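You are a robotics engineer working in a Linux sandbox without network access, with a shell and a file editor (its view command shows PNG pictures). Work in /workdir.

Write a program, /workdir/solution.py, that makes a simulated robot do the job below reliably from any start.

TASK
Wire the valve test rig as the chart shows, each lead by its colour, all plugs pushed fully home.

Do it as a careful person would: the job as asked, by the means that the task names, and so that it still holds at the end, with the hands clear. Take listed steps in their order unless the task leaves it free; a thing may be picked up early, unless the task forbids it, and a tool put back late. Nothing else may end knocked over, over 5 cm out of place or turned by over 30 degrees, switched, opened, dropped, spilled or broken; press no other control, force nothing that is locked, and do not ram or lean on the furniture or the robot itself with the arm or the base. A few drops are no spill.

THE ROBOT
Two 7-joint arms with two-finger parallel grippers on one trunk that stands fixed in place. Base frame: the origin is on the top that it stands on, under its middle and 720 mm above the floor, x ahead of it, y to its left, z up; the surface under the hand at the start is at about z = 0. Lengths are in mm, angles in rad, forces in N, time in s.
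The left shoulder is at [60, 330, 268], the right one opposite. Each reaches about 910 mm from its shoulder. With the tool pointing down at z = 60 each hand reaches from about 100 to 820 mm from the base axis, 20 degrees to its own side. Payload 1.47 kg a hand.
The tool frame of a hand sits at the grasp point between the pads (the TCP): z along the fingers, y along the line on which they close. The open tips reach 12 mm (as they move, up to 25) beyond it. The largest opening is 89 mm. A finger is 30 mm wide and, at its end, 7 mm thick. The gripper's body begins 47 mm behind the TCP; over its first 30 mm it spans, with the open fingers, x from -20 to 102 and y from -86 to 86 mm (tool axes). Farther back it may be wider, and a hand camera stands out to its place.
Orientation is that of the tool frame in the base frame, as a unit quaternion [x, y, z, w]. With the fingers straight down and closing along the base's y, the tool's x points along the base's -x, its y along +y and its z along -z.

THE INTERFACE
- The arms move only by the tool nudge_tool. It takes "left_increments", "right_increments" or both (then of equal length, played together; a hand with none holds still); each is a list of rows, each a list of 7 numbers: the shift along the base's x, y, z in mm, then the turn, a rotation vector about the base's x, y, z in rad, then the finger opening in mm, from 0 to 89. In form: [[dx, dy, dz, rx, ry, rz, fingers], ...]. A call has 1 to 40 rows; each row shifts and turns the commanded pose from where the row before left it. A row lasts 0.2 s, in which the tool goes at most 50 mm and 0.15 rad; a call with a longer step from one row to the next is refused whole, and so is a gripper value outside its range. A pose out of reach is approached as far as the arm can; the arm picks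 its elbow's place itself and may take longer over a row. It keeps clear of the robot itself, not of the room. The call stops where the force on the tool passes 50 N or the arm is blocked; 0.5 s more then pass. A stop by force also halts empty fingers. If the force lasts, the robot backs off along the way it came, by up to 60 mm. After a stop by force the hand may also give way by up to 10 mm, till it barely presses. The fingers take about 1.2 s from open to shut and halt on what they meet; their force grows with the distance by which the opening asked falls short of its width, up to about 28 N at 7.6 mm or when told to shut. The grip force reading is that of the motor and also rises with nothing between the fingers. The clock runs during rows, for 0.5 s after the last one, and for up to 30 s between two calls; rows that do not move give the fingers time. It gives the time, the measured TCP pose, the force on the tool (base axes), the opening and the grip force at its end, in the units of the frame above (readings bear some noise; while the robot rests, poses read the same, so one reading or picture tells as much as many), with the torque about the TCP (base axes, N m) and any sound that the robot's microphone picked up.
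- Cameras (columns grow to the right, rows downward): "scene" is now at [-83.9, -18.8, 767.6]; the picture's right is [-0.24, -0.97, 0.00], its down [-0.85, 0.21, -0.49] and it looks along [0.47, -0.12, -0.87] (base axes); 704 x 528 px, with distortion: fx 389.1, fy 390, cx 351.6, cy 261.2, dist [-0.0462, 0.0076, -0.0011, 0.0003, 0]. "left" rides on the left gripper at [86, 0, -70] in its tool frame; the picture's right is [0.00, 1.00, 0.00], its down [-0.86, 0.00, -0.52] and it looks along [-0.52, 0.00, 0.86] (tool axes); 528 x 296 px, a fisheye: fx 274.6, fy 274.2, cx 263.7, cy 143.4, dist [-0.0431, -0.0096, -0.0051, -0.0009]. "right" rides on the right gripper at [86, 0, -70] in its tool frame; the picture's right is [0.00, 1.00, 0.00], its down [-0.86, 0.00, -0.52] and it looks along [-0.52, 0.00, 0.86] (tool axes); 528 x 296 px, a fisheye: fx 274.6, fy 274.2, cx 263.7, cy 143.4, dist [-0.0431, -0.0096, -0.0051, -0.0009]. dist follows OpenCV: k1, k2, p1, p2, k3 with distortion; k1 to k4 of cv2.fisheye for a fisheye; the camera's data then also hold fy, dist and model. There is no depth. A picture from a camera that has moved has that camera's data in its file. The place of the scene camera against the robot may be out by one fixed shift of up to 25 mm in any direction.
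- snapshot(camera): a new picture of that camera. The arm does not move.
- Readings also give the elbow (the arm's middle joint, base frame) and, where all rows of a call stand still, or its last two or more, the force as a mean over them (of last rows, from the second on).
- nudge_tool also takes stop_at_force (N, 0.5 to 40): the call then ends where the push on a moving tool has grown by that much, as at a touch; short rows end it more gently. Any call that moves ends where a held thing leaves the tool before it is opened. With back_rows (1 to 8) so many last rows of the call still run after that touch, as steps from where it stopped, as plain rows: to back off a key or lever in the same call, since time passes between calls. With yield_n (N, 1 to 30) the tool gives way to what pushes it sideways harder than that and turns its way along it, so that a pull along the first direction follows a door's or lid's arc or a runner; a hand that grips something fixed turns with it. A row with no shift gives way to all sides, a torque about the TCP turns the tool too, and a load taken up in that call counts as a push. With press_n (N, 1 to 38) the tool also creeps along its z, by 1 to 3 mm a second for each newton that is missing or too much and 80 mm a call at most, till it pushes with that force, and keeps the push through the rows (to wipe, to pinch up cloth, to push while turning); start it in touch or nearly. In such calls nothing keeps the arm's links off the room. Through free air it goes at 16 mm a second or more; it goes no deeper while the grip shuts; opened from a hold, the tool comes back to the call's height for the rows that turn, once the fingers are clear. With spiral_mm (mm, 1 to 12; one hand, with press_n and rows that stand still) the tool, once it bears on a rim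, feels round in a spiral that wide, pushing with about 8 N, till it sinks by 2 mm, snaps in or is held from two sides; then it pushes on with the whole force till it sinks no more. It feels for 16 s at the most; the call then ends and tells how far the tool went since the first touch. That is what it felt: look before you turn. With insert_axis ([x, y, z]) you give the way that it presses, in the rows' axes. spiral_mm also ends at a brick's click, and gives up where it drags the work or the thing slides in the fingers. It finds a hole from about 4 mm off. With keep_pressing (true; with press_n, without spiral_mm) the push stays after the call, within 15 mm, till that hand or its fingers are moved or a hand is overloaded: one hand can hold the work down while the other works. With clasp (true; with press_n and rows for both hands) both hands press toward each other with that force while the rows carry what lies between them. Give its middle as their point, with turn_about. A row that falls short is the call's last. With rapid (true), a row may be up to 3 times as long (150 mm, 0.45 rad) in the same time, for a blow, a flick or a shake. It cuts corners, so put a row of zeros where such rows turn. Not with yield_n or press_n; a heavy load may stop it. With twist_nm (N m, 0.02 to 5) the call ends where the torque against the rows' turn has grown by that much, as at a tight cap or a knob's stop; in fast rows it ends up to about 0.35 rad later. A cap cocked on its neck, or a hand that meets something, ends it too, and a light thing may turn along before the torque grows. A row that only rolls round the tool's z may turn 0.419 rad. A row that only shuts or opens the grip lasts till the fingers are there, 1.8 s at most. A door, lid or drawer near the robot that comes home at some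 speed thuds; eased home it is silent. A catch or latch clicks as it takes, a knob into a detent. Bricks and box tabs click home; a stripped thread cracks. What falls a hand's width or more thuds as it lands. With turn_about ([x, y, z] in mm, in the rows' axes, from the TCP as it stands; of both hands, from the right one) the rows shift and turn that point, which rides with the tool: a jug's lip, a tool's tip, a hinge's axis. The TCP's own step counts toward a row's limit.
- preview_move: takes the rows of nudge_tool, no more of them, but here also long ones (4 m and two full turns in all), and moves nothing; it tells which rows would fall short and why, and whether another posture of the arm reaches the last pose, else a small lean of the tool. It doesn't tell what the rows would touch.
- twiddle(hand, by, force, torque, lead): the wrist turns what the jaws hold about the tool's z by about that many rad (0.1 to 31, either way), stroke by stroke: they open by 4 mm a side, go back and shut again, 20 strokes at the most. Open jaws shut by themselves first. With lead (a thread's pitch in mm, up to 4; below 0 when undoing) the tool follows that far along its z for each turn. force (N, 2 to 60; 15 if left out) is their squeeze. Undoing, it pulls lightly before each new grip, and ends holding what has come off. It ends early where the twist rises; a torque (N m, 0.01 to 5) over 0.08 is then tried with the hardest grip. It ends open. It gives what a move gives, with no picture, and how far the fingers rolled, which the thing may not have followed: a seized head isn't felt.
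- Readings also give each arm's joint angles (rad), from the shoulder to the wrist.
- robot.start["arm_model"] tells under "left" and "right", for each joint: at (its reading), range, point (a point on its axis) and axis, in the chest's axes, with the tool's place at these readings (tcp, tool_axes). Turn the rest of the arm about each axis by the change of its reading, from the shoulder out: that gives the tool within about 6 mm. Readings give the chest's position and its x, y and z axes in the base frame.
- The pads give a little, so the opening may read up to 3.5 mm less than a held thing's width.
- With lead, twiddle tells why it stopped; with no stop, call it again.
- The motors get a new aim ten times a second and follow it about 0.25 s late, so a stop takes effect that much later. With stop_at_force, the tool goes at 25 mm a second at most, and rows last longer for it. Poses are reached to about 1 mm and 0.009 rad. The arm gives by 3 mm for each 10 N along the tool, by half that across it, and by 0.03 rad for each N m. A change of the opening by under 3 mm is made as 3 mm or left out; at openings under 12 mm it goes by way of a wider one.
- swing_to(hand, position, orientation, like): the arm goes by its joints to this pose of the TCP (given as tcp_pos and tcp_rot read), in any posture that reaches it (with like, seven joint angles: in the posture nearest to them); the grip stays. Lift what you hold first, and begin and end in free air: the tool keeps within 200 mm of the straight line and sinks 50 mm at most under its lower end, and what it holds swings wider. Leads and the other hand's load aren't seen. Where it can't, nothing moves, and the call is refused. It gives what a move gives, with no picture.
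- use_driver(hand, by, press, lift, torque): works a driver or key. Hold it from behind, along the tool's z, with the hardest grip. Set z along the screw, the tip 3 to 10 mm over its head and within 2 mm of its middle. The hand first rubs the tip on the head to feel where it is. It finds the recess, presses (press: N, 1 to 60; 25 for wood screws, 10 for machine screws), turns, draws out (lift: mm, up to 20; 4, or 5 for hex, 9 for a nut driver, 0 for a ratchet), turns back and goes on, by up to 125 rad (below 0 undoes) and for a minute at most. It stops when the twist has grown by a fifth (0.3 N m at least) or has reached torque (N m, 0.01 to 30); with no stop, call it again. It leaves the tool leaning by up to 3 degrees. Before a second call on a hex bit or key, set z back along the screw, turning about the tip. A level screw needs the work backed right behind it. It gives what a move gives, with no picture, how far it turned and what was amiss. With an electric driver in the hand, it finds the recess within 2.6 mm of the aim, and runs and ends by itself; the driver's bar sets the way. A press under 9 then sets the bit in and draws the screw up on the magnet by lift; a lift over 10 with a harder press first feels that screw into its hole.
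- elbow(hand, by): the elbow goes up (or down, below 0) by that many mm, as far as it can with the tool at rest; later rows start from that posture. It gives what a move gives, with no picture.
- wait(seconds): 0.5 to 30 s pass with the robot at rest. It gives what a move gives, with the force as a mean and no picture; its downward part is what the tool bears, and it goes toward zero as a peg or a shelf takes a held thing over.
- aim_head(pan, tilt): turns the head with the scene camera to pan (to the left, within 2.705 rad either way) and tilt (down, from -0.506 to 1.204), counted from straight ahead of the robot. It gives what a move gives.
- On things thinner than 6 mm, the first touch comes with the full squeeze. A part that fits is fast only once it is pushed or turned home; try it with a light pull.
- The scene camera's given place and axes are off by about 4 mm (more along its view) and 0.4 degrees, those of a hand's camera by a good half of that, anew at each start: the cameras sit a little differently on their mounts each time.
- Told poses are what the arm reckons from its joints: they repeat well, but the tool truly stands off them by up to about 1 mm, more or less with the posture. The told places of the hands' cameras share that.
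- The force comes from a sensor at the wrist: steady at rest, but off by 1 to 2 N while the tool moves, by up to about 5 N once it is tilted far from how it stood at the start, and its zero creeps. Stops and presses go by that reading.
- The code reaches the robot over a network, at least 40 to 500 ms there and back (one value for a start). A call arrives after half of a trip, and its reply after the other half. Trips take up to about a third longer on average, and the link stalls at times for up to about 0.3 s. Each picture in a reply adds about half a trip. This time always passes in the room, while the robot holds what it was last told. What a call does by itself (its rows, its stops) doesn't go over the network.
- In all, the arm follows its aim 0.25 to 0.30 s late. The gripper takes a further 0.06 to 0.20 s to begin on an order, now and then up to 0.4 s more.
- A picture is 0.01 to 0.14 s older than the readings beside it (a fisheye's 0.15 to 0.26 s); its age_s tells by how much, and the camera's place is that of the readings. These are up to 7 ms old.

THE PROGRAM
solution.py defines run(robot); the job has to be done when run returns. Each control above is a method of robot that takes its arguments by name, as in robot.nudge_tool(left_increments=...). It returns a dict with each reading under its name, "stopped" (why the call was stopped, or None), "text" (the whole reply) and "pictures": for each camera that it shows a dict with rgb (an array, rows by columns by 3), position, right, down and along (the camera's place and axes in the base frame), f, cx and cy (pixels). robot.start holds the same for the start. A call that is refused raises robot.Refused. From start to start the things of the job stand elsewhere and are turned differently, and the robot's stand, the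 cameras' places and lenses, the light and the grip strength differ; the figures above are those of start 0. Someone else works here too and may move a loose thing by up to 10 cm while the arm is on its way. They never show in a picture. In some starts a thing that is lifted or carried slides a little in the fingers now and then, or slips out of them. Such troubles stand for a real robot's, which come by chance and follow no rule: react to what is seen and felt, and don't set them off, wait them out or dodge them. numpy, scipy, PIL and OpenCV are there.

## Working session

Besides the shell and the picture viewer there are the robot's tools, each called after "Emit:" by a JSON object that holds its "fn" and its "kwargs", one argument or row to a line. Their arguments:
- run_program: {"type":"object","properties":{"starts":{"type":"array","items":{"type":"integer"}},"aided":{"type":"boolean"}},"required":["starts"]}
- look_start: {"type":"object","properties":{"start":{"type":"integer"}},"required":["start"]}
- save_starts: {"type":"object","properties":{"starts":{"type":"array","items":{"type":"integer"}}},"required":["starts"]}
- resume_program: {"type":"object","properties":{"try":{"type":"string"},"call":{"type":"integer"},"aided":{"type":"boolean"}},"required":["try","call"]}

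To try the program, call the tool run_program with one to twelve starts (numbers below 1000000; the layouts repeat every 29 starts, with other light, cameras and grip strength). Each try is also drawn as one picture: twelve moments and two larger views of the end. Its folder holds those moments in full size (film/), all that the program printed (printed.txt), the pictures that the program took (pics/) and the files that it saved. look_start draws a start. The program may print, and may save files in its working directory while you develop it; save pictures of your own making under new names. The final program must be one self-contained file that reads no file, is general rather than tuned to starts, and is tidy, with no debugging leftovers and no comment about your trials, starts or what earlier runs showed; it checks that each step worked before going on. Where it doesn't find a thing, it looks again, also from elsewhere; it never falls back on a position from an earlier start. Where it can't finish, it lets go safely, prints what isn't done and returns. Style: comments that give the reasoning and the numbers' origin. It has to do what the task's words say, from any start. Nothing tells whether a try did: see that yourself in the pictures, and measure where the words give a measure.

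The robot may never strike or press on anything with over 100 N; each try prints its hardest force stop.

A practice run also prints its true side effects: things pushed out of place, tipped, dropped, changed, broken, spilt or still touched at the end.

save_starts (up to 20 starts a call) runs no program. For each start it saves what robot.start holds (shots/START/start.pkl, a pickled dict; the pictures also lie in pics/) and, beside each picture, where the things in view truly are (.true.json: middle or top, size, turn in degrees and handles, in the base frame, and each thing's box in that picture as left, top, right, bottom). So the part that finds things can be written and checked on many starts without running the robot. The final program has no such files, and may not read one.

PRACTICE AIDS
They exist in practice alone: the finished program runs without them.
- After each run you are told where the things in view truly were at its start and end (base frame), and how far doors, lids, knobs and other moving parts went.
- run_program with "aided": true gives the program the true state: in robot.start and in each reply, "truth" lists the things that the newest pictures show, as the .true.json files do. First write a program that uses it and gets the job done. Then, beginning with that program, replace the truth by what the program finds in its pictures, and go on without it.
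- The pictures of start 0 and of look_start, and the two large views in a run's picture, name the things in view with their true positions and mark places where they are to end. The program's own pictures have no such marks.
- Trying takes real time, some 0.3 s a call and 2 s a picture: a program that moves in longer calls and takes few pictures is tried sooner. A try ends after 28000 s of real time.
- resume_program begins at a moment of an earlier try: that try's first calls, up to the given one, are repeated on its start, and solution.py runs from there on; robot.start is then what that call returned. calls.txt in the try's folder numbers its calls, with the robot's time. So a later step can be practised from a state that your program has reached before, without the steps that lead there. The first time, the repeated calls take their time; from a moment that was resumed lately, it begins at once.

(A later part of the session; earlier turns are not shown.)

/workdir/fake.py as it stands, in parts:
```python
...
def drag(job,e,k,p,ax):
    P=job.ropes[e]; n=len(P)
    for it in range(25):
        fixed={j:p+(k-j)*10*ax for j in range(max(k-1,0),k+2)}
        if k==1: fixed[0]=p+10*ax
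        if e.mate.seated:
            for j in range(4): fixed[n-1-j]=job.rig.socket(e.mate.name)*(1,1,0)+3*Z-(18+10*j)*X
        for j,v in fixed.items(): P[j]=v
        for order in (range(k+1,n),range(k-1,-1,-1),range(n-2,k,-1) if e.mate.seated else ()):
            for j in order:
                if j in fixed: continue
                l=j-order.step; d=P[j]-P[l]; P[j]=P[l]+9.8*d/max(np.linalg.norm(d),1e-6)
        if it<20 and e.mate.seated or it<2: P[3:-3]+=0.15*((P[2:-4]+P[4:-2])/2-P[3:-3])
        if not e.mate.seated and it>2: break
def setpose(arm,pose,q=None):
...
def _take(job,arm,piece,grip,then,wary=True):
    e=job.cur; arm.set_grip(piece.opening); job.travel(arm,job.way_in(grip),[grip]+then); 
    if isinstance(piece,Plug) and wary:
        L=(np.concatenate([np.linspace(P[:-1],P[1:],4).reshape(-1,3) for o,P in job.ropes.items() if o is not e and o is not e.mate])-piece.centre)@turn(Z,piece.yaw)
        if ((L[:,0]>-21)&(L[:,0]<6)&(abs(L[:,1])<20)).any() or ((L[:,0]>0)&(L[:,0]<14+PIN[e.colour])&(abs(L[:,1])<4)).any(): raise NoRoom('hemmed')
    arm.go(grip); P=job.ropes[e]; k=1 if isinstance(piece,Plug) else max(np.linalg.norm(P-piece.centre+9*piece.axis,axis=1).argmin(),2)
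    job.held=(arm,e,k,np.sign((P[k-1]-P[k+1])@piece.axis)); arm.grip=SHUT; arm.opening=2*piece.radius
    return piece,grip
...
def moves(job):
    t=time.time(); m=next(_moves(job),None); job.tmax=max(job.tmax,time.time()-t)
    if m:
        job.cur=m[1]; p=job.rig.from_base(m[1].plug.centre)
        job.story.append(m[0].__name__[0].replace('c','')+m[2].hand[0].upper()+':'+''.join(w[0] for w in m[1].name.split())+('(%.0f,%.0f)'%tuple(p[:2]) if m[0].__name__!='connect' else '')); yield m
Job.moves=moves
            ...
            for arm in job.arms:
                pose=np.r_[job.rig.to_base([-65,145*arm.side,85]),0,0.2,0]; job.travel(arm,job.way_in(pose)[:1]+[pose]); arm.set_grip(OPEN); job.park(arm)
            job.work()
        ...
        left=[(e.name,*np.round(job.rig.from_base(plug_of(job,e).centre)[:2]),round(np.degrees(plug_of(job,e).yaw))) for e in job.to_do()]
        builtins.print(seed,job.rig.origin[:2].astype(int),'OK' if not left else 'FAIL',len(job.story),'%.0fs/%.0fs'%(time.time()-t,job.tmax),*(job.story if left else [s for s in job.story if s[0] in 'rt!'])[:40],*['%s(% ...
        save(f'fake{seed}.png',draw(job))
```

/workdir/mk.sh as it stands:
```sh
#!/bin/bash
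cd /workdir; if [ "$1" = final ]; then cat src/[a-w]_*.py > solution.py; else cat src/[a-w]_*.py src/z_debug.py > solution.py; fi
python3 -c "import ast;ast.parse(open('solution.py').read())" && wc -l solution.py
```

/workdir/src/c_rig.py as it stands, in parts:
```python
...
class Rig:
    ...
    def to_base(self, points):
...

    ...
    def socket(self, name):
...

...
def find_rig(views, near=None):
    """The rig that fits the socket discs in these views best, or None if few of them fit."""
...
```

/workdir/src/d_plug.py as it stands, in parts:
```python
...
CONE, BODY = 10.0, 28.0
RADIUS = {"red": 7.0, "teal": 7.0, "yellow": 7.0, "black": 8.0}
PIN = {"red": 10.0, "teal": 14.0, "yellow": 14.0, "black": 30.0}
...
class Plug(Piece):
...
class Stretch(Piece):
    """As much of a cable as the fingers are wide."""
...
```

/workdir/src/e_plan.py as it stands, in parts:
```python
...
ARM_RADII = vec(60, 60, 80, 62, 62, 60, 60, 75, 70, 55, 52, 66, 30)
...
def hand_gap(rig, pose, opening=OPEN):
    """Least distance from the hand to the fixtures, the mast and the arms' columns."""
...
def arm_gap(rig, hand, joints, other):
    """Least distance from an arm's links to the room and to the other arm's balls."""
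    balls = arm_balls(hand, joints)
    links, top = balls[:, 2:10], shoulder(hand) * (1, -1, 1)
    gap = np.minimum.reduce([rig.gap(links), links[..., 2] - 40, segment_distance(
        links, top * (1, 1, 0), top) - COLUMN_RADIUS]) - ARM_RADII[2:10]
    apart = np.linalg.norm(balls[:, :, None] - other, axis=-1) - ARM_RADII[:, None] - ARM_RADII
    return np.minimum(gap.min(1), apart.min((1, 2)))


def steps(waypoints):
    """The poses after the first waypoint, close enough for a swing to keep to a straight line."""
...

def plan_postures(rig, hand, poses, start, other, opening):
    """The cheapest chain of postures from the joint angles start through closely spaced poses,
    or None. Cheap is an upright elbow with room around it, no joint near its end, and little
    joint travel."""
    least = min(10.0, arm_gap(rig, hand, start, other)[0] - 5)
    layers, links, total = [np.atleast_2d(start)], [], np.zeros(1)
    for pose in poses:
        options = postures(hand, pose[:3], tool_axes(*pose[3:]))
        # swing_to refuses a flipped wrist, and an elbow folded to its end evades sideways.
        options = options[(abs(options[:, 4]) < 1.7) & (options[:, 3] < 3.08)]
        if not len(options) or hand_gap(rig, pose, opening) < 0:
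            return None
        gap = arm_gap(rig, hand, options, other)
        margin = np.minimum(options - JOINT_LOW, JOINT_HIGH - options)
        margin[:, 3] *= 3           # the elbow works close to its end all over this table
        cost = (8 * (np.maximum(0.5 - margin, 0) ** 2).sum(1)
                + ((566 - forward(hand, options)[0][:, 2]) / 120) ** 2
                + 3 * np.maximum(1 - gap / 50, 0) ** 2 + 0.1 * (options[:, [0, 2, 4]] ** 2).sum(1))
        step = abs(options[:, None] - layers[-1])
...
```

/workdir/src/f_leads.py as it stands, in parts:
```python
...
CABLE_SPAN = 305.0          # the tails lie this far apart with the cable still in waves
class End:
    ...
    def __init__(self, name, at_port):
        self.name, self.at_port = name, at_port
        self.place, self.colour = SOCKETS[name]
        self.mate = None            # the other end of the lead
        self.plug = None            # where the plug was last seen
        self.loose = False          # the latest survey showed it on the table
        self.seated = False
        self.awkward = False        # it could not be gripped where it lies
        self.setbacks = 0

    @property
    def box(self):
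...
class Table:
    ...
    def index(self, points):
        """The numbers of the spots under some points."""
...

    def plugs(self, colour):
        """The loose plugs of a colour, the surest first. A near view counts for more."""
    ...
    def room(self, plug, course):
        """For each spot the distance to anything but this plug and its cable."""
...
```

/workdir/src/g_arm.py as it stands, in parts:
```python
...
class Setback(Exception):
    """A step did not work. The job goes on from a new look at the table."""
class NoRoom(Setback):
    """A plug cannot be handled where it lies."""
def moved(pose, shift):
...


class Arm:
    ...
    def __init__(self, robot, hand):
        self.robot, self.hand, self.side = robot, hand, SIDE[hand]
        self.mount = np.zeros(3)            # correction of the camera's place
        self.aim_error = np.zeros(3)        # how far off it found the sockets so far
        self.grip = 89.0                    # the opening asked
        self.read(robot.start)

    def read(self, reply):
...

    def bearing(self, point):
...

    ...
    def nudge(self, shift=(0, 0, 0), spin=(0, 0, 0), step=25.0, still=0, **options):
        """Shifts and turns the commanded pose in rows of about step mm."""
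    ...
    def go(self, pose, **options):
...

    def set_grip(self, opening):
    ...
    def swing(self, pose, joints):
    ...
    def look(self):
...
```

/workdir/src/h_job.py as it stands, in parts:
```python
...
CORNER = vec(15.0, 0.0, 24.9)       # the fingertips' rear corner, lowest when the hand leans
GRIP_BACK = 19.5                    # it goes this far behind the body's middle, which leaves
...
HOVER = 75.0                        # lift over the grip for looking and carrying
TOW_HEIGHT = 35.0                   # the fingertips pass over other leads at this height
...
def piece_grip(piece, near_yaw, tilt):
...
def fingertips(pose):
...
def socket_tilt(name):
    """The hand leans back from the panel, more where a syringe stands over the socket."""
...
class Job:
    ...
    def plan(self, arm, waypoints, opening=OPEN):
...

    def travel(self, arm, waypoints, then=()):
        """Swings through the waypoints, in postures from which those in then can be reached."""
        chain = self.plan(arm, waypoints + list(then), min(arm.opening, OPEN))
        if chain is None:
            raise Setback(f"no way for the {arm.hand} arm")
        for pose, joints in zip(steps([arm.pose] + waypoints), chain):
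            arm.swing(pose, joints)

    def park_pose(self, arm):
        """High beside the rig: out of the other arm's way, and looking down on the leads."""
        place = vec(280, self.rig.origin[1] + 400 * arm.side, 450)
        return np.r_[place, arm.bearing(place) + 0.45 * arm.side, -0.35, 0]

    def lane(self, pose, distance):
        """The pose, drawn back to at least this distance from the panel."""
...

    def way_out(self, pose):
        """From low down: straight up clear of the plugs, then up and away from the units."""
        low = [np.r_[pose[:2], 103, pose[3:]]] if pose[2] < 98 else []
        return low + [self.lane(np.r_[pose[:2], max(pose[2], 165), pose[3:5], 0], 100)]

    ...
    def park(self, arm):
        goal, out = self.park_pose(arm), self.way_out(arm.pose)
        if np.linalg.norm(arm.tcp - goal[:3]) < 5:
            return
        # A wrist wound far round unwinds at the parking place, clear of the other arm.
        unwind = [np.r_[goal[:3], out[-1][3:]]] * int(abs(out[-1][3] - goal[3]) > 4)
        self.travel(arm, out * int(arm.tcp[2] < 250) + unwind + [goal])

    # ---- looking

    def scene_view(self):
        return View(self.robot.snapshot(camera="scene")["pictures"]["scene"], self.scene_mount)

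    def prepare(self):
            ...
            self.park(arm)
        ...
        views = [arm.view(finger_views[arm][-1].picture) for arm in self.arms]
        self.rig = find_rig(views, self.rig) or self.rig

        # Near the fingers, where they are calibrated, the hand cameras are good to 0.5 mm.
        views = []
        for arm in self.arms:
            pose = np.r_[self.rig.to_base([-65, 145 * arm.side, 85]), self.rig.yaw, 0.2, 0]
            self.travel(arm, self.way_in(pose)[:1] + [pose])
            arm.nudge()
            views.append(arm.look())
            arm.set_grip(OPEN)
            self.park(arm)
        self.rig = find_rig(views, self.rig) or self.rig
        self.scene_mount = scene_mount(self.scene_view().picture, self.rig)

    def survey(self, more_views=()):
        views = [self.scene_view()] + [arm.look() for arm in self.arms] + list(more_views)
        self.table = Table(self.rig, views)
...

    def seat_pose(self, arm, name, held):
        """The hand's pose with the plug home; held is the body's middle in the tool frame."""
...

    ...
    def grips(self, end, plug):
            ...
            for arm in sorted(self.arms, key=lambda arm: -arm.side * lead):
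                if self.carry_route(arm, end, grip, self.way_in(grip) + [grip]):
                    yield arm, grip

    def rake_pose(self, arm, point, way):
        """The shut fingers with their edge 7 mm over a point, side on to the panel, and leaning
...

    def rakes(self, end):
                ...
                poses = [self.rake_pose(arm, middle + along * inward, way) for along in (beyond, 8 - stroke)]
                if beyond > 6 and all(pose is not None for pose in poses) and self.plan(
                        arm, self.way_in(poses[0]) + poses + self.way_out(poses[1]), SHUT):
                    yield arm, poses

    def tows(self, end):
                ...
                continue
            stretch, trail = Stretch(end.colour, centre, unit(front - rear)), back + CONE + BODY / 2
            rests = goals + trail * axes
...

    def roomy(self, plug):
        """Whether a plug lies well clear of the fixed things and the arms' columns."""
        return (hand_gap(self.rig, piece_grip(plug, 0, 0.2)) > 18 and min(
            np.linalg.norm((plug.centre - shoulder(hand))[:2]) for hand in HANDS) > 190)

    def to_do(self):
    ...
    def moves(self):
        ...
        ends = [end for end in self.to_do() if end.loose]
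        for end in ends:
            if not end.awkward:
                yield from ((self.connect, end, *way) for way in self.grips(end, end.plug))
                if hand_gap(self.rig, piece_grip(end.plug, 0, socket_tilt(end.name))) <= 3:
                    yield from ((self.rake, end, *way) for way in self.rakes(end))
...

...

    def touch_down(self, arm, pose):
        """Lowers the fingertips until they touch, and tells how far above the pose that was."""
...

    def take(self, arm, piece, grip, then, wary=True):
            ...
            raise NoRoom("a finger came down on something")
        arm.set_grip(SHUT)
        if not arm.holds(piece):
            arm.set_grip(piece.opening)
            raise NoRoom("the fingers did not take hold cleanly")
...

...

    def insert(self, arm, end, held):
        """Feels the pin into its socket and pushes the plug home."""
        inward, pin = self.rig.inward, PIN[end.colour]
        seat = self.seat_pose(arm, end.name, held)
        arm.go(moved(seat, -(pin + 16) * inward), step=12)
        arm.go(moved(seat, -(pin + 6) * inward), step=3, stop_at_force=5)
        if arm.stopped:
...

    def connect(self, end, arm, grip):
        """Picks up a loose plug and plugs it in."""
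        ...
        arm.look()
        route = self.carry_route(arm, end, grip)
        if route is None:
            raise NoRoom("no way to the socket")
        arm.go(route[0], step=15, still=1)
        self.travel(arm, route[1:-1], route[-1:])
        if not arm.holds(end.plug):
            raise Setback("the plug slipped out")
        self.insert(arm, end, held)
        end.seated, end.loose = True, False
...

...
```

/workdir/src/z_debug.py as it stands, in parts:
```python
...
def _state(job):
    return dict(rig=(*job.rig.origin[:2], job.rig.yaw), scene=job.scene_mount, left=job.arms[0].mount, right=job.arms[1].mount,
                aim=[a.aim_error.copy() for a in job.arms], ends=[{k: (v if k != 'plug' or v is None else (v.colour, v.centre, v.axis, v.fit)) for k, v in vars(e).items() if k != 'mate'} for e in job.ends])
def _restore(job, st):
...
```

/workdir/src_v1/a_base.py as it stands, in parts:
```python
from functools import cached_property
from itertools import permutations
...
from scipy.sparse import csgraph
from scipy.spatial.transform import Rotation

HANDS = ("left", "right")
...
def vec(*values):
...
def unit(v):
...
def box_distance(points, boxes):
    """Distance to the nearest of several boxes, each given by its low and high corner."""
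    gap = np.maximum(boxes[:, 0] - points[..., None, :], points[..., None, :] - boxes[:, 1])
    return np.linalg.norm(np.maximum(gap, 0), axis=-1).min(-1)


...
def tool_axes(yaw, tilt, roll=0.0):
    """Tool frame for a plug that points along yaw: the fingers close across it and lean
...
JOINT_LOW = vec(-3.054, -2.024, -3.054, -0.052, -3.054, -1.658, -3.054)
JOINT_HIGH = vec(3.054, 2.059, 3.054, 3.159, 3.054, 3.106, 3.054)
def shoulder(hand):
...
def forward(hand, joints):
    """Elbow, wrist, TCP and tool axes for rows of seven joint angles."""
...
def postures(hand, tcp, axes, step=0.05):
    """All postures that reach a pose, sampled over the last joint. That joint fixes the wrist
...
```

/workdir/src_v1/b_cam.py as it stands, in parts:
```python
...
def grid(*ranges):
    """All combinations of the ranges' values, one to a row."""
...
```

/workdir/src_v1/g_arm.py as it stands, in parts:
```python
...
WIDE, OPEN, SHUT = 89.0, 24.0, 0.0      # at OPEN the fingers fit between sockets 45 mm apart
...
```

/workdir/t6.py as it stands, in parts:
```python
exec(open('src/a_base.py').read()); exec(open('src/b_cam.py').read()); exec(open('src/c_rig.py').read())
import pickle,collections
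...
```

```bash
cd /workdir && python3 - <<'EOF'
def sub(f,a,b):
    s=open(f).read(); assert s.count(a)==1,(f,a,s.count(a)); open(f,'w').write(s.replace(a,b))
def between(f,a,b,new):
    s=open(f).read(); i=s.index(a); j=s.index(b,i); open(f,'w').write(s[:i]+new+s[j:])
J='src/h_job.py'
between(J,'    def travel(','    def park_pose','''    def travel(self, arm, waypoints, then=()):
        """Swings through the waypoints, in postures from which those in then can be reached."""
        chain = self.plan(arm, waypoints + list(then), min(arm.opening, OPEN))
        if chain is None:
            raise Setback(f"no way for the {arm.hand} arm")
        for pose, joints in zip(steps([arm.pose] + waypoints), chain):
            arm.trail.append((arm.pose, arm.joints))
            arm.swing(pose, joints)

''')
between(J,'    def way_out(','    # ---- looking','''    def ways_down(self, arm, pose):
        """Routes from the parking place to over a low pose, clear of the plugs. The wrist winds
        on the way, or first of all if the other arm is too near for that."""
        low = [np.r_[pose[:2], 103, pose[3:]]] if pose[2] < 98 else []
        wound = self.park_pose(arm)
        wound[3] = pose[3] + arm.bearing(wound[:3]) - arm.bearing(pose[:3])
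        tops = (self.lane(np.r_[pose[:2], max(pose[2], 165), pose[3:]], 100),
                np.r_[pose[:2], max(pose[2], 240), pose[3:]])
        return [first + [top] + low for first in ([], [wound]) for top in tops]

    def way_in(self, arm, poses, opening=OPEN):
        """The first route down after which the parked arm can go through these poses, or None."""
        if all(self.reaches(arm, pose, opening) for pose in poses):
            for way in self.ways_down(arm, poses[0]):
                if self.plan(arm, way + poses, opening):
                    return way
        return None

    def reaches(self, arm, pose, opening=OPEN):
        """A quick test ahead of planning: is there room and a posture, wound the right way?"""
        return hand_gap(self.rig, pose, opening) > 0 and any(abs(arm.wound(
            pose[:3], pose[3], usable_postures(arm.hand, tuple(pose))[:, 6]) - pose[3]) < 1)

    def park(self, arm):
        goal = self.park_pose(arm)
        if np.linalg.norm(arm.tcp - goal[:3]) < 5 and abs(arm.pose[3] - goal[3]) < 0.1:
            return
        for way in [[]] * int(arm.tcp[2] > 250) + self.ways_down(arm, arm.pose):
            if self.plan(arm, way[::-1] + [goal], min(arm.opening, OPEN)):
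                self.travel(arm, way[::-1] + [goal])
                break
        else:
            for pose, joints in arm.trail[::-1]:        # back the way it came
                arm.swing(pose, joints)
        arm.trail = []

''')
between(J,'''        views = []
        for arm in self.arms:
            pose = np.r_[self.rig.to_base([-65''','''        self.rig = find_rig(views, self.rig) or self.rig
        self.scene_mount''','''        views = []
        for arm in self.arms:
            for place in (145, 90, 0, -90):
                pose = np.r_[self.rig.to_base([-65, place * arm.side, 85]), self.rig.yaw, 0.2, 0]
                way = self.way_in(arm, [pose])
                if way:
                    self.travel(arm, way[:-1] + [pose])
                    arm.nudge()
                    views.append(arm.look())
                    break
            arm.set_grip(OPEN)
            self.park(arm)
''')
between(J,'    def seat_pose(','    def rake_pose','''    def seat_pose(self, arm, end, stance, held=None):
        """The hand's pose with the plug home. The stance is the hand's yaw and roll; held is the
        body's middle in the tool frame, if it is in the hand already."""
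        tilt = socket_tilt(end.name)
        if held is None:
            held = CORNER + (GRIP_BACK * X + RADIUS[end.colour] * Z) @ tool_axes(0, tilt)
        angles = (stance[0], tilt, stance[1])
        home = self.rig.socket(end.name) - BODY / 2 * self.rig.inward + arm.aim_error
        return np.r_[home - tool_axes(*angles) @ held, angles]

    def before_socket(self, end, seat):
        """Above the neighbouring plugs, with the pin 16 mm from the panel."""
        return moved(seat, 35 * Z - (PIN[end.colour] + 16) * self.rig.inward)

    def stances(self, arm, end):
        """The ways in which an arm can stand at a socket. Where the last joint's range or the
        arm's own column forbid an upright hand, it leans sideways: the plugs are round."""
        if arm not in end.stances:
            end.stances[arm] = []
            for roll, turns in grid(np.radians((0, -15, 15, -27, 27)), (0, 1)):
                stance = (self.rig.yaw + 2 * np.pi * arm.side * turns, roll)
                seat = self.seat_pose(arm, end, stance)
                front = self.before_socket(end, seat)
                if self.way_in(arm, [front, moved(front, -35 * Z), seat]):
                    end.stances[arm].append(stance)
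        return end.stances[arm]

    def carry_route(self, arm, end, grip, stance, before=()):
        """Waypoints from over the grip to the socket that keep the hand off the rig and the
        cable slack, or None."""
        seat, lifted = self.seat_pose(arm, end, stance), moved(grip, HOVER * Z)
        front = self.before_socket(end, seat)
        for distance, share in grid((100, 150, 70), (0.5, 0.25, 0)):
            route = [lifted, self.lane(lifted + share * (front - lifted), distance),
                     self.lane(front, min(distance, 100)), front]
            poses = steps(route)
            span = [np.linalg.norm(fingertips(pose) - end.mate.plug.tail)
                    for pose in [grip] + poses] if end.mate.seated else [0]
            if (max(span) < max(CABLE_SPAN, span[0] + 8)
                    and all(hand_gap(self.rig, pose) > 5 and self.reaches(arm, pose) for pose in poses)
                    and self.plan(arm, list(before) + route + [moved(front, -35 * Z), seat])):
                return route + [moved(front, -35 * Z), seat]
        return None

    def grips(self, end, plug, looped=0):
        """The arms, grips and stances with which a plug can be picked up and plugged in, best
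        first. It is turned the short way from how its lead runs, unless a loop is allowed."""
        usual = np.sign(end.place) * (0.6 if end.at_port else -0.6)
        grip = piece_grip(plug, usual, socket_tilt(end.name))
        if hand_gap(self.rig, grip) <= 3:
            return
        sweep = grip[3] - self.rig.yaw - 2 * np.pi * looped * np.sign(grip[3])
        leftward = grip[3] + self.rig.socket(end.name)[1] / 400
        ways = [(arm, stance) for arm in self.arms for stance in self.stances(arm, end)]
        for arm, stance in sorted(ways, key=lambda way: (
                abs(way[1][1]), abs(way[1][0]), -way[0].side * leftward)):
            grip = np.r_[grip[:3], stance[0] + sweep, grip[4:]]
            way = self.way_in(arm, [grip])
            if way and self.carry_route(arm, end, grip, stance, way + [grip]):
                yield arm, grip, stance

''')
sub(J,'''                if beyond > 6 and all(pose is not None for pose in poses) and self.plan(
                        arm, self.way_in(poses[0]) + poses + self.way_out(poses[1]), SHUT):
''','''                if beyond > 6 and all(pose is not None for pose in poses) and self.way_in(arm, poses, SHUT):
''')
between(J,'            stretch, trail = Stretch','    def roomy','''            pinches = []
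            for way, arm in ((way, arm) for way in (1, -1) for arm in self.arms):
                held = Stretch(end.colour, centre, way * unit(front - rear))
                grip = piece_grip(held, arm.wound(centre, held.yaw), 0.1)
                if hand_gap(self.rig, grip) > 5 and self.way_in(arm, [grip]):
                    pinches.append((way, arm, held, grip))
            trail = back + CONE + BODY / 2
            rests = goals + trail * axes
            free = np.min([room[table.index(rests + along * axes)]
                           for along in (-20, 0, BODY / 2 + PIN[end.colour])], 0)
            fine = (pull > trail + 45) & (free > 24) & (room[table.index(goals - 5 * axes)] > 18)
            if mate.seated:
                fine &= np.linalg.norm(goals - mate.plug.tail, axis=1) < CABLE_SPAN - back
            cost = (pull - trail + 60 * np.arccos(np.clip(axes @ unit(front - rear), -1, 1))
                    + 0.5 * back - 3 * np.minimum(free, 45))
            ideas += [(cost[k], pinches, goals[k], Plug(end.colour, rests[k], axes[k]))
                      for k in np.flatnonzero(fine) if pinches]
        tried = []      # resting places that turned out to be of no use
        for _, pinches, goal, rest in sorted(ideas, key=lambda idea: idea[0]):
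            if not self.roomy(rest) or any(np.linalg.norm(rest.centre - other.centre) < 35
                                           and rest.axis @ other.axis > 0.95 for other in tried):
                continue
            if not any(self.grips(end, rest)):
                tried.append(rest)
                continue
            for way, arm, held, grip in pinches:
                drop = piece_grip(Stretch(end.colour, goal, way * rest.axis), grip[3], 0.1)
                if hand_gap(self.rig, drop) > 5 and self.way_in(
                        arm, [grip, moved(grip, TOW_HEIGHT * Z), moved(drop, TOW_HEIGHT * Z), drop]):
                    yield arm, held, grip, drop

''')
sub(J,'''        return (hand_gap(self.rig, piece_grip(plug, 0, 0.2)) > 18 and min(
            np.linalg.norm((plug.centre - shoulder(hand))[:2]) for hand in HANDS) > 190)
''','''        return hand_gap(self.rig, piece_grip(plug, 0, 0.2)) > 18
''')
sub(J,'''        for end in ends:
            yield from ((self.connect, end, *way) for way in self.grips(end, end.plug))

''','''        for looped in (0, 1):
            for end in ends:
                yield from ((self.connect, end, *way) for way in self.grips(end, end.plug, looped))

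''')
sub(J,'''        arm.set_grip(piece.opening)
        self.travel(arm, self.way_in(grip), [grip] + then)
''','''        self.descend(arm, [grip] + then, piece.opening)
''')
sub(J,'''    def touch_down(''','''    def descend(self, arm, poses, opening):
        """Brings the parked arm to over the first of the poses that it is to go through."""
        way = self.way_in(arm, poses, opening)
        if way is None:
            raise NoRoom(f"no way for the {arm.hand} arm")
        arm.set_grip(opening)
        self.travel(arm, way, poses)

    def touch_down(''')
sub(J,'''        arm.set_grip(SHUT)
        self.travel(arm, self.way_in(first), poses)
''','''        self.descend(arm, poses, SHUT)
''')
sub(J,'''    def insert(self, arm, end, held):''','''    def insert(self, arm, end, seat):''')
sub(J,'''        seat = self.seat_pose(arm, end.name, held)
        arm.go(moved(seat, -(pin + 16) * inward), step=12)
''','''        arm.go(moved(seat, -(pin + 15) * inward), step=12)
''')
sub(J,'''    def connect(self, end, arm, grip):''','''    def connect(self, end, arm, grip, stance):''')
sub(J,'''self.carry_route(arm, end, grip, self.way_in(grip) + [grip])
        end.plug''','''self.carry_route(arm, end, grip, stance, self.way_in(arm, [grip]) + [grip])
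        end.plug''')
sub(J,'''        route = self.carry_route(arm, end, grip)
''','''        route = self.carry_route(arm, end, grip, stance)
''')
sub(J,'''self.travel(arm, route[1:-1], route[-1:])''','''self.travel(arm, route[1:-2], route[-2:])''')
sub(J,'''self.insert(arm, end, held)''','''self.insert(arm, end, self.seat_pose(arm, end, stance, held))''')
sub('src/f_leads.py','''        self.setbacks = 0
''','''        self.setbacks = 0
        self.stances = {}           # how each arm can stand at the socket
''')
sub('src/g_arm.py','''        self.read(robot.start)
''','''        self.trail = []                     # poses and joint angles since it was parked
        self.read(robot.start)
''')
P='src/e_plan.py'
sub(P,'''        options = postures(hand, pose[:3], tool_axes(*pose[3:]))
        # swing_to refuses a flipped wrist, and an elbow folded to its end evades sideways.
        options = options[(abs(options[:, 4]) < 1.7) & (options[:, 3] < 3.08)]
''','''        options = usable_postures(hand, tuple(pose))
''')
sub(P,'''def plan_postures(''','''@lru_cache(4096)
def usable_postures(hand, pose):
    """swing_to refuses a flipped wrist, and an elbow folded to its end evades sideways."""
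    options = postures(hand, vec(*pose[:3]), tool_axes(*pose[3:]))
    return options[(abs(options[:, 4]) < 1.7) & (options[:, 3] < 3.08)]


def plan_postures(''')
sub('src/a_base.py','import cached_property','import cached_property, lru_cache')
sub('src/z_debug.py',"if k != 'mate'}","if k not in ('mate', 'stances')}")
sub('fake.py',"e=job.cur; arm.set_grip(piece.opening); job.travel(arm,job.way_in(grip),[grip]+then); ","e=job.cur; job.descend(arm,[grip]+then,piece.opening)")
sub('fake.py',"pose=np.r_[job.rig.to_base([-65,145*arm.side,85]),0,0.2,0]; job.travel(arm,job.way_in(pose)[:1]+[pose]); arm.set_grip(OPEN); job.park(arm)","arm.set_grip(OPEN)")
sub('fake.py',"if m[0].__name__!='connect' else '')","if m[0].__name__!='connect' else '%+.0f'%np.degrees(m[4][1])*int(m[4][1]!=0)+'w'*int(m[4][0]!=0)+'LOOP'*int(abs(m[4][0]-m[3][3])>3.6))")
sub('fake.py',"if s[0] in 'rt!']","if s[0] in 'rt!' or set(s)&set('+-w')]")
EOF
export OMP_NUM_THREADS=1; (timeout 550 python3 fake.py 0 1 9 10 > f1.txt 2>&1 &) ; timeout 550 python3 fake.py 4 7 19 23 > f2.txt 2>&1; sleep 5; cat f1.txt f2.txt
```

```text
0 [ 423 -138] OK 14 27s/3s rR:T(-56,-51) tL:VAH(-43,382) R:CTw
1 [423 -38] OK 13 29s/3s rL:HA(-63,44) L:VAHw R:CT+27w
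9 [373 112] OK 15 32s/3s rR:L(-74,114) tR:VAD(-220,285) tL:VAD(-179,160)
4 [423  12] OK 14 35s/5s L:VAHw tL:VBH(-249,-240) tL:VAD(-209,300)
Traceback (most recent call last):
  File "/workdir/fake.py", line 112, in <module>
    job.work()
    ~~~~~~~~^^
  File "/workdir/src/h_job.py", line 489, in work
    self.let_go(arm)
    ~~~~~~~~~~~^^^^^
  File "/workdir/src/h_job.py", line 467, in let_go
    arm.nudge((110 - arm.tcp[2]) * Z, step=15)
    ~~~~~~~~~^^^^^^^^^^^^^^^^^^^^^^^^^^^^^^^^^
  File "/workdir/fake.py", line 50, in _n
    setpose(arm,moved(arm.pose,shift)); job=arm.job
    ~~~~~~~^^^^^^^^^^^^^^^^^^^^^^^^^^^
  File "/workdir/fake.py", line 41, in setpose
    Q=postures(arm.hand,pose[:3],tool_axes(*pose[3:])); q=Q[np.abs(Q-arm.joints).sum(1).argmin()]
                                                            ~~~~~~~~~~~~~~~~~~~~~~~~~~~~~~~~~~^^
ValueError: attempt to get argmin of an empty sequence
```

```bash
cd /workdir && sed -i 's/arm.nudge((110 - arm.tcp\[2\]) \* Z, step=15)/arm.nudge((100 - arm.tcp[2]) * Z, step=15)/' src/h_job.py && python3 - <<'EOF'
def sub(f,a,b):
    s=open(f).read(); assert s.count(a)==1,(f,a,s.count(a)); open(f,'w').write(s.replace(a,b))
sub('fake.py',"q=Q[np.abs(Q-arm.joints).sum(1).argmin()]","q=Q[np.abs(Q-arm.joints).sum(1).argmin()] if len(Q) else (job.story.append('!unreachable'),arm.joints)[1]")
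sub('fake.py',"'(%.0f,%.0f)'%tuple(p[:2])","'(%.0f,%.0f,%.0f)'%(*p[:2],np.degrees(m[1].plug.yaw))")
sub('fake.py',"'w'*int(m[4][0]!=0)","('w%.0f'%np.degrees(m[1].plug.yaw))*int(m[4][0]!=0)")
EOF
export OMP_NUM_THREADS=1; python3 -m cProfile -s tottime fake.py 4 | head -25 | cut -c1-150
```

```text
4 [423  12] OK 14 38s/5s L:VAHw-90 tL:VBH(-249,-240,-97) tL:VAD(-209,300,103)
         12451279 function calls (12432510 primitive calls) in 38.288 seconds

   Ordered by: internal time

   ncalls  tottime  percall  cumtime  percall filename:lineno(function)
   264726   13.743    0.000   13.743    0.000 {method 'reduce' of 'numpy.ufunc' objects}
    28252    4.050    0.000    7.413    0.000 a_base.py:36(box_distance)
      509    2.674    0.005   30.970    0.061 e_plan.py:70(plan_postures)
      710    2.638    0.004    4.858    0.007 fake.py:24(drag)
   726315    2.032    0.000    7.521    0.000 _linalg.py:2623(norm)
     6689    1.797    0.000   14.490    0.002 e_plan.py:43(arm_gap)
   151160    1.437    0.000    1.840    0.000 a_base.py:27(turn)
     4483    1.192    0.000    3.386    0.001 a_base.py:85(postures)
    13378    0.885    0.000    2.227    0.000 a_base.py:74(forward)
     7198    0.517    0.000    2.438    0.000 e_plan.py:30(arm_balls)
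    21553    0.509    0.000    1.075    0.000 a_base.py:48(segment_distance)
    29613    0.445    0.000    1.454    0.000 numeric.py:1556(cross)
   648907    0.413    0.000    0.413    0.000 {method 'dot' of 'numpy.ndarray' objects}
   151160    0.403    0.000    0.403    0.000 {method 'outer' of 'numpy.ufunc' objects}
    43408    0.397    0.000    0.441    0.000 shape_base.py:380(stack)
   179436    0.356    0.000    0.544    0.000 numeric.py:1420(normalize_axis_tuple)
    40242    0.300    0.000    0.300    0.000 {built-in method builtins.abs}
    89718    0.241    0.000    0.900    0.000 numeric.py:1482(moveaxis)
     7431    0.206    0.000    1.428    0.000 e_plan.py:20(hand_gap)
```

View /workdir/v/fake4.png

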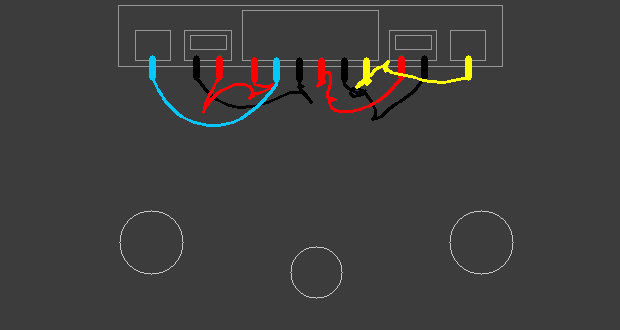

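```bash
cd /workdir && python3 - <<'EOF'
def sub(f,a,b):
    s=open(f).read(); assert s.count(a)==1,(f,a,s.count(a)); open(f,'w').write(s.replace(a,b))
def between(f,a,b,new):
    s=open(f).read(); i=s.index(a); j=s.index(b,i) if b else len(s); open(f,'w').write(s[:i]+new+s[j:])
sub('fake.py',"P[j]=P[l]+9.8*d/max(np.linalg.norm(d),1e-6)","P[j]=P[l]+d*min(1,10.2/max(np.linalg.norm(d),1e-6))")
sub('fake.py',"for it in range(25):","for it in range(8):")
sub('fake.py',"if it<20 and e.mate.seated or it<2:","if it<5 and e.mate.seated:")
sub('fake.py',"and it>2: break",": break")
sub('src/a_base.py','''    gap = np.maximum(boxes[:, 0] - points[..., None, :], points[..., None, :] - boxes[:, 1])
    return np.linalg.norm(np.maximum(gap, 0), axis=-1).min(-1)
''','''    gaps = (points[..., k, None] - np.clip(points[..., k, None], *boxes[:, :, k].T) for k in range(3))
    return np.sqrt(sum(gap ** 2 for gap in gaps).min(-1))
''')
sub('src/a_base.py','from scipy.spatial.transform','from scipy.spatial.distance import cdist\nfrom scipy.spatial.transform')
P='src/e_plan.py'
sub(P,'''    apart = np.linalg.norm(balls[:, :, None] - other, axis=-1) - ARM_RADII[:, None] - ARM_RADII
    return np.minimum(gap.min(1), apart.min((1, 2)))
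''','''    apart = (cdist(balls.reshape(-1, 3), other) - ARM_RADII).min(1).reshape(balls.shape[:2]) - ARM_RADII
    return np.minimum(gap.min(1), apart.min(1))
''')
between(P,'@lru_cache(4096)',None,'''@lru_cache(4096)
def usable_postures(hand, pose):
    """swing_to refuses a flipped wrist, and an elbow folded to its end evades sideways."""
    options = postures(hand, vec(*pose[:3]), tool_axes(*pose[3:]))
    return options[(abs(options[:, 4]) < 1.7) & (options[:, 3] < 3.08)]


@lru_cache(4096)
def rate_postures(rig, hand, pose, other):
    """For each usable posture the room round the arm, and a cost. Cheap is an upright elbow with
    room around it and no joint near its end."""
    options = usable_postures(hand, pose)
    gap = arm_gap(rig, hand, options, np.reshape(other, (-1, 3)))
    margin = np.minimum(options - JOINT_LOW, JOINT_HIGH - options)
    margin[:, 3] *= 3           # the elbow works close to its end all over this table
    return gap, (8 * (np.maximum(0.5 - margin, 0) ** 2).sum(1)
                 + ((566 - forward(hand, options)[0][:, 2]) / 120) ** 2
                 + 3 * np.maximum(1 - gap / 50, 0) ** 2 + 0.1 * (options[:, [0, 2, 4]] ** 2).sum(1))


def plan_postures(rig, hand, poses, start, other, opening):
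    """The cheapest chain of postures, with little joint travel, from the joint angles start
    through closely spaced poses, or None."""
    least = min(10.0, arm_gap(rig, hand, start, other)[0] - 5)
    layers, links, total = [np.atleast_2d(start)], [], np.zeros(1)
    for pose in poses:
        options = usable_postures(hand, tuple(pose))
        if not len(options) or hand_gap(rig, pose, opening) < 0:
            return None
        gap, cost = rate_postures(rig, hand, tuple(pose), tuple(other.ravel()))
        way = total + np.where(cdist(options, layers[-1], "chebyshev") < 0.75,
                               3 * cdist(options, layers[-1], "sqeuclidean"), np.inf)
        total = np.where(gap > least, way.min(1) + cost, np.inf)
        if not np.isfinite(total.min()):
            return None
        layers.append(options)
        links.append(way.argmin(1))
    index, chain = total.argmin(), []
    for options, link in zip(layers[:0:-1], links[::-1]):
        chain.append(options[index])
        index = link[index]
    return chain[::-1]
''')
EOF
export OMP_NUM_THREADS=1; (timeout 570 python3 fake.py 0 1 9 10 39 68 16 45 > f1.txt 2>&1 &) ; timeout 570 python3 fake.py 4 7 19 23 36 48 52 2 3 > f2.txt 2>&1; sleep 5; cat f1.txt f2.txt
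```

```text
0 [ 423 -138] OK 15 10s/1s rR:T(-56,-51,91) rL:VAH(-42,363,75) rR:CT(-49,-393,-93)
1 [423 -38] OK 20 12s/1s rL:HA(-63,44,-89) !hemmed tL:DB(-95,-99,87) !hemmed tR:DB(-103,-185,71) R:DB+15w74 rR:CT(-48,-370,-81)
9 [373 112] OK 21 13s/1s rR:L(-74,114,-85) !hemmed tL:L(-100,114,-85) tR:VAD(-222,294,107) !hemmed !hemmed
10 [ 323 -188] FAIL 20 17s/2s R:HA tL:T(-67,-79,92) R:T-27 L:DB !hemmed tL:DB(-71,-67,75) R:DB-15 R:L !hemmed tL:L(-82,74,-80) R:L !hemmed tR:L(-92,139,-76) R:L tR:DA(-190,-12,-86) R:DA L:VAH R:VBH+27 L:VAD L:LP HEAT B(-160,-122,86) VALVE B DRIVE(-110,-143,-86) CAMERA TRIGGER(-64,-174,-84)
39 [ 323 -188] FAIL 20 19s/3s rR:HA(-56,26,-91) R:HA !hemmed tL:HA(-81,26,-91) R:HA L:T tL:DB(-110,-59,87) R:DB-15 R:L R:DA rL:VAH(-52,343,87) L:VAH !hemmed tL:VAH(-78,343,87) L:VAH tR:VBH(-197,-370,-97) R:VBH+15w14 L:VAD L:LP R:CTw-88 HEAT B(-167,-90,90) VALVE B DRIVE(-126,-151,-84)
68 [ 323 -188] FAIL 13 60s/11s rR:HA(-44,82,-76) R:HA R:L tR:DA(-236,-10,-87) R:DA L:VAH tR:VBH(-193,-407,-97) R:VBH+27w-23 tL:VAD(-249,259,100) L:VAD R:VBD+15w-94 L:LP R:CTw-95 TRIGGER(-45,-119,80) DRIVE B(-130,-135,81) HEAT B(-150,-72,87)
16 [ 373 -138] FAIL 15 13s/2s rR:HA(-38,13,-76) R:HA L:T L:DB R:L R:DA L:VAH R:VBH-15 !no way for t R:VBH-15 L:VAD tL:VBD(-194,-344,-98) R:VBD-27 L:LP R:CT HEAT B(-232,-164,102)
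45 [ 373 -138] FAIL 17 13s/2s R:HA L:T !hemmed tR:T(-99,-90,89) R:T L:DB !hemmed tR:DB(-106,-24,89) R:DB+15w86 R:L R:DA L:VAH R:VBH L:VAD R:VBD-27 L:LP R:CT-15 HEAT B(-224,-142,112)
4 [423  12] OK 15 13s/2s tL:VBH(-251,-247,-96) tL:VAD(-210,308,98) tL:VBD(-166,-376,-98)
7 [ 373 -138] OK 28 31s/7s !hemmed rL:T(-27,-66,81) !hemmed tL:DB(-179,-95,90) !no way for t tL:DB(-194,-142,-120) !unreachable !hemmed L:HB+15 tL:VAH(-43,458,81) !hemmed !hemmed R:VBD-27
19 [ 373 -188] FAIL 19 19s/4s R:HA L:T L:DB rR:L(-78,91,-87) R:L !hemmed R:DA L:VAH tL:L(-104,91,-87) R:L !hemmed tL:L(-86,175,-84) R:L R:VBH tL:VAD(-257,240,81) L:VAD L:LP R:CT R:VBD+15w-104LOOP HEAT B(-210,-154,98)
23 [ 373 -188] OK 19 14s/2s rL:T(-62,-72,89) !hemmed tL:L(-83,116,-79) tL:VBH(-223,-284,-106) tL:VBH(-182,-116,-96) tL:VBH(-176,-69,-102)
36 [ 373 -138] FAIL 19 17s/2s R:HA L:T L:DB R:L R:DA !hemmed tL:DA(-162,57,-75) R:DA tL:HB(-194,-85,93) R:HB L:VAH tL:VBH(-182,-279,-86) !no way for t tL:VBH(-182,-263,-93) R:VBH tR:VAD(-225,305,110) R:VAD+15 R:VBD-27 R:CT LIGHT POWER(-124,313,82)
48 [ 373 -188] FAIL 20 15s/2s R:HA tR:T(-53,-58,88) rL:T(-57,-130,92) R:Tw92 R:L L:DB !hemmed tL:DA(-285,84,-97) tL:DA(-265,215,-113) R:DA L:HB !hemmed L:VAH R:VBH !hemmed L:VAD L:LP R:CT L:DB L:HB VALVE B HEAT(-183,-296,-90) VALVE B DRIVE(-186,-319,-96)
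52 [ 373 -188] FAIL 17 13s/2s R:HA L:DB R:L R:DA tR:HB(-189,-43,97) tR:HB(-183,-109,100) R:HB+15w90 rL:VAH(-43,385,82) L:VAH !hemmed tL:VAH(-84,385,82) L:VAH R:VBH L:VAD R:VBD L:LP R:CT TRIGGER(-44,-79,95)
2 [ 423 -138] OK 21 16s/2s rR:HA(-45,90,-79) rL:T(-43,-55,81) !hemmed tL:L(-200,57,-103) tL:HB(-259,-77,105) tL:VBH(-198,-307,-80) tL:VBH(-196,-215,-95) tL:VBH(-196,-215,-95)
3 [ 423 -138] OK 25 14s/2s !hemmed tL:DB(-92,-83,75) !hemmed tL:VAH(-72,364,88) tL:VBH(-244,-269,-99) tR:VBH(-221,-218,-148) !hemmed tL:VBH(-150,-115,-87) tL:VBH(-150,-115,-87) rR:CT(-32,-366,-75)
```

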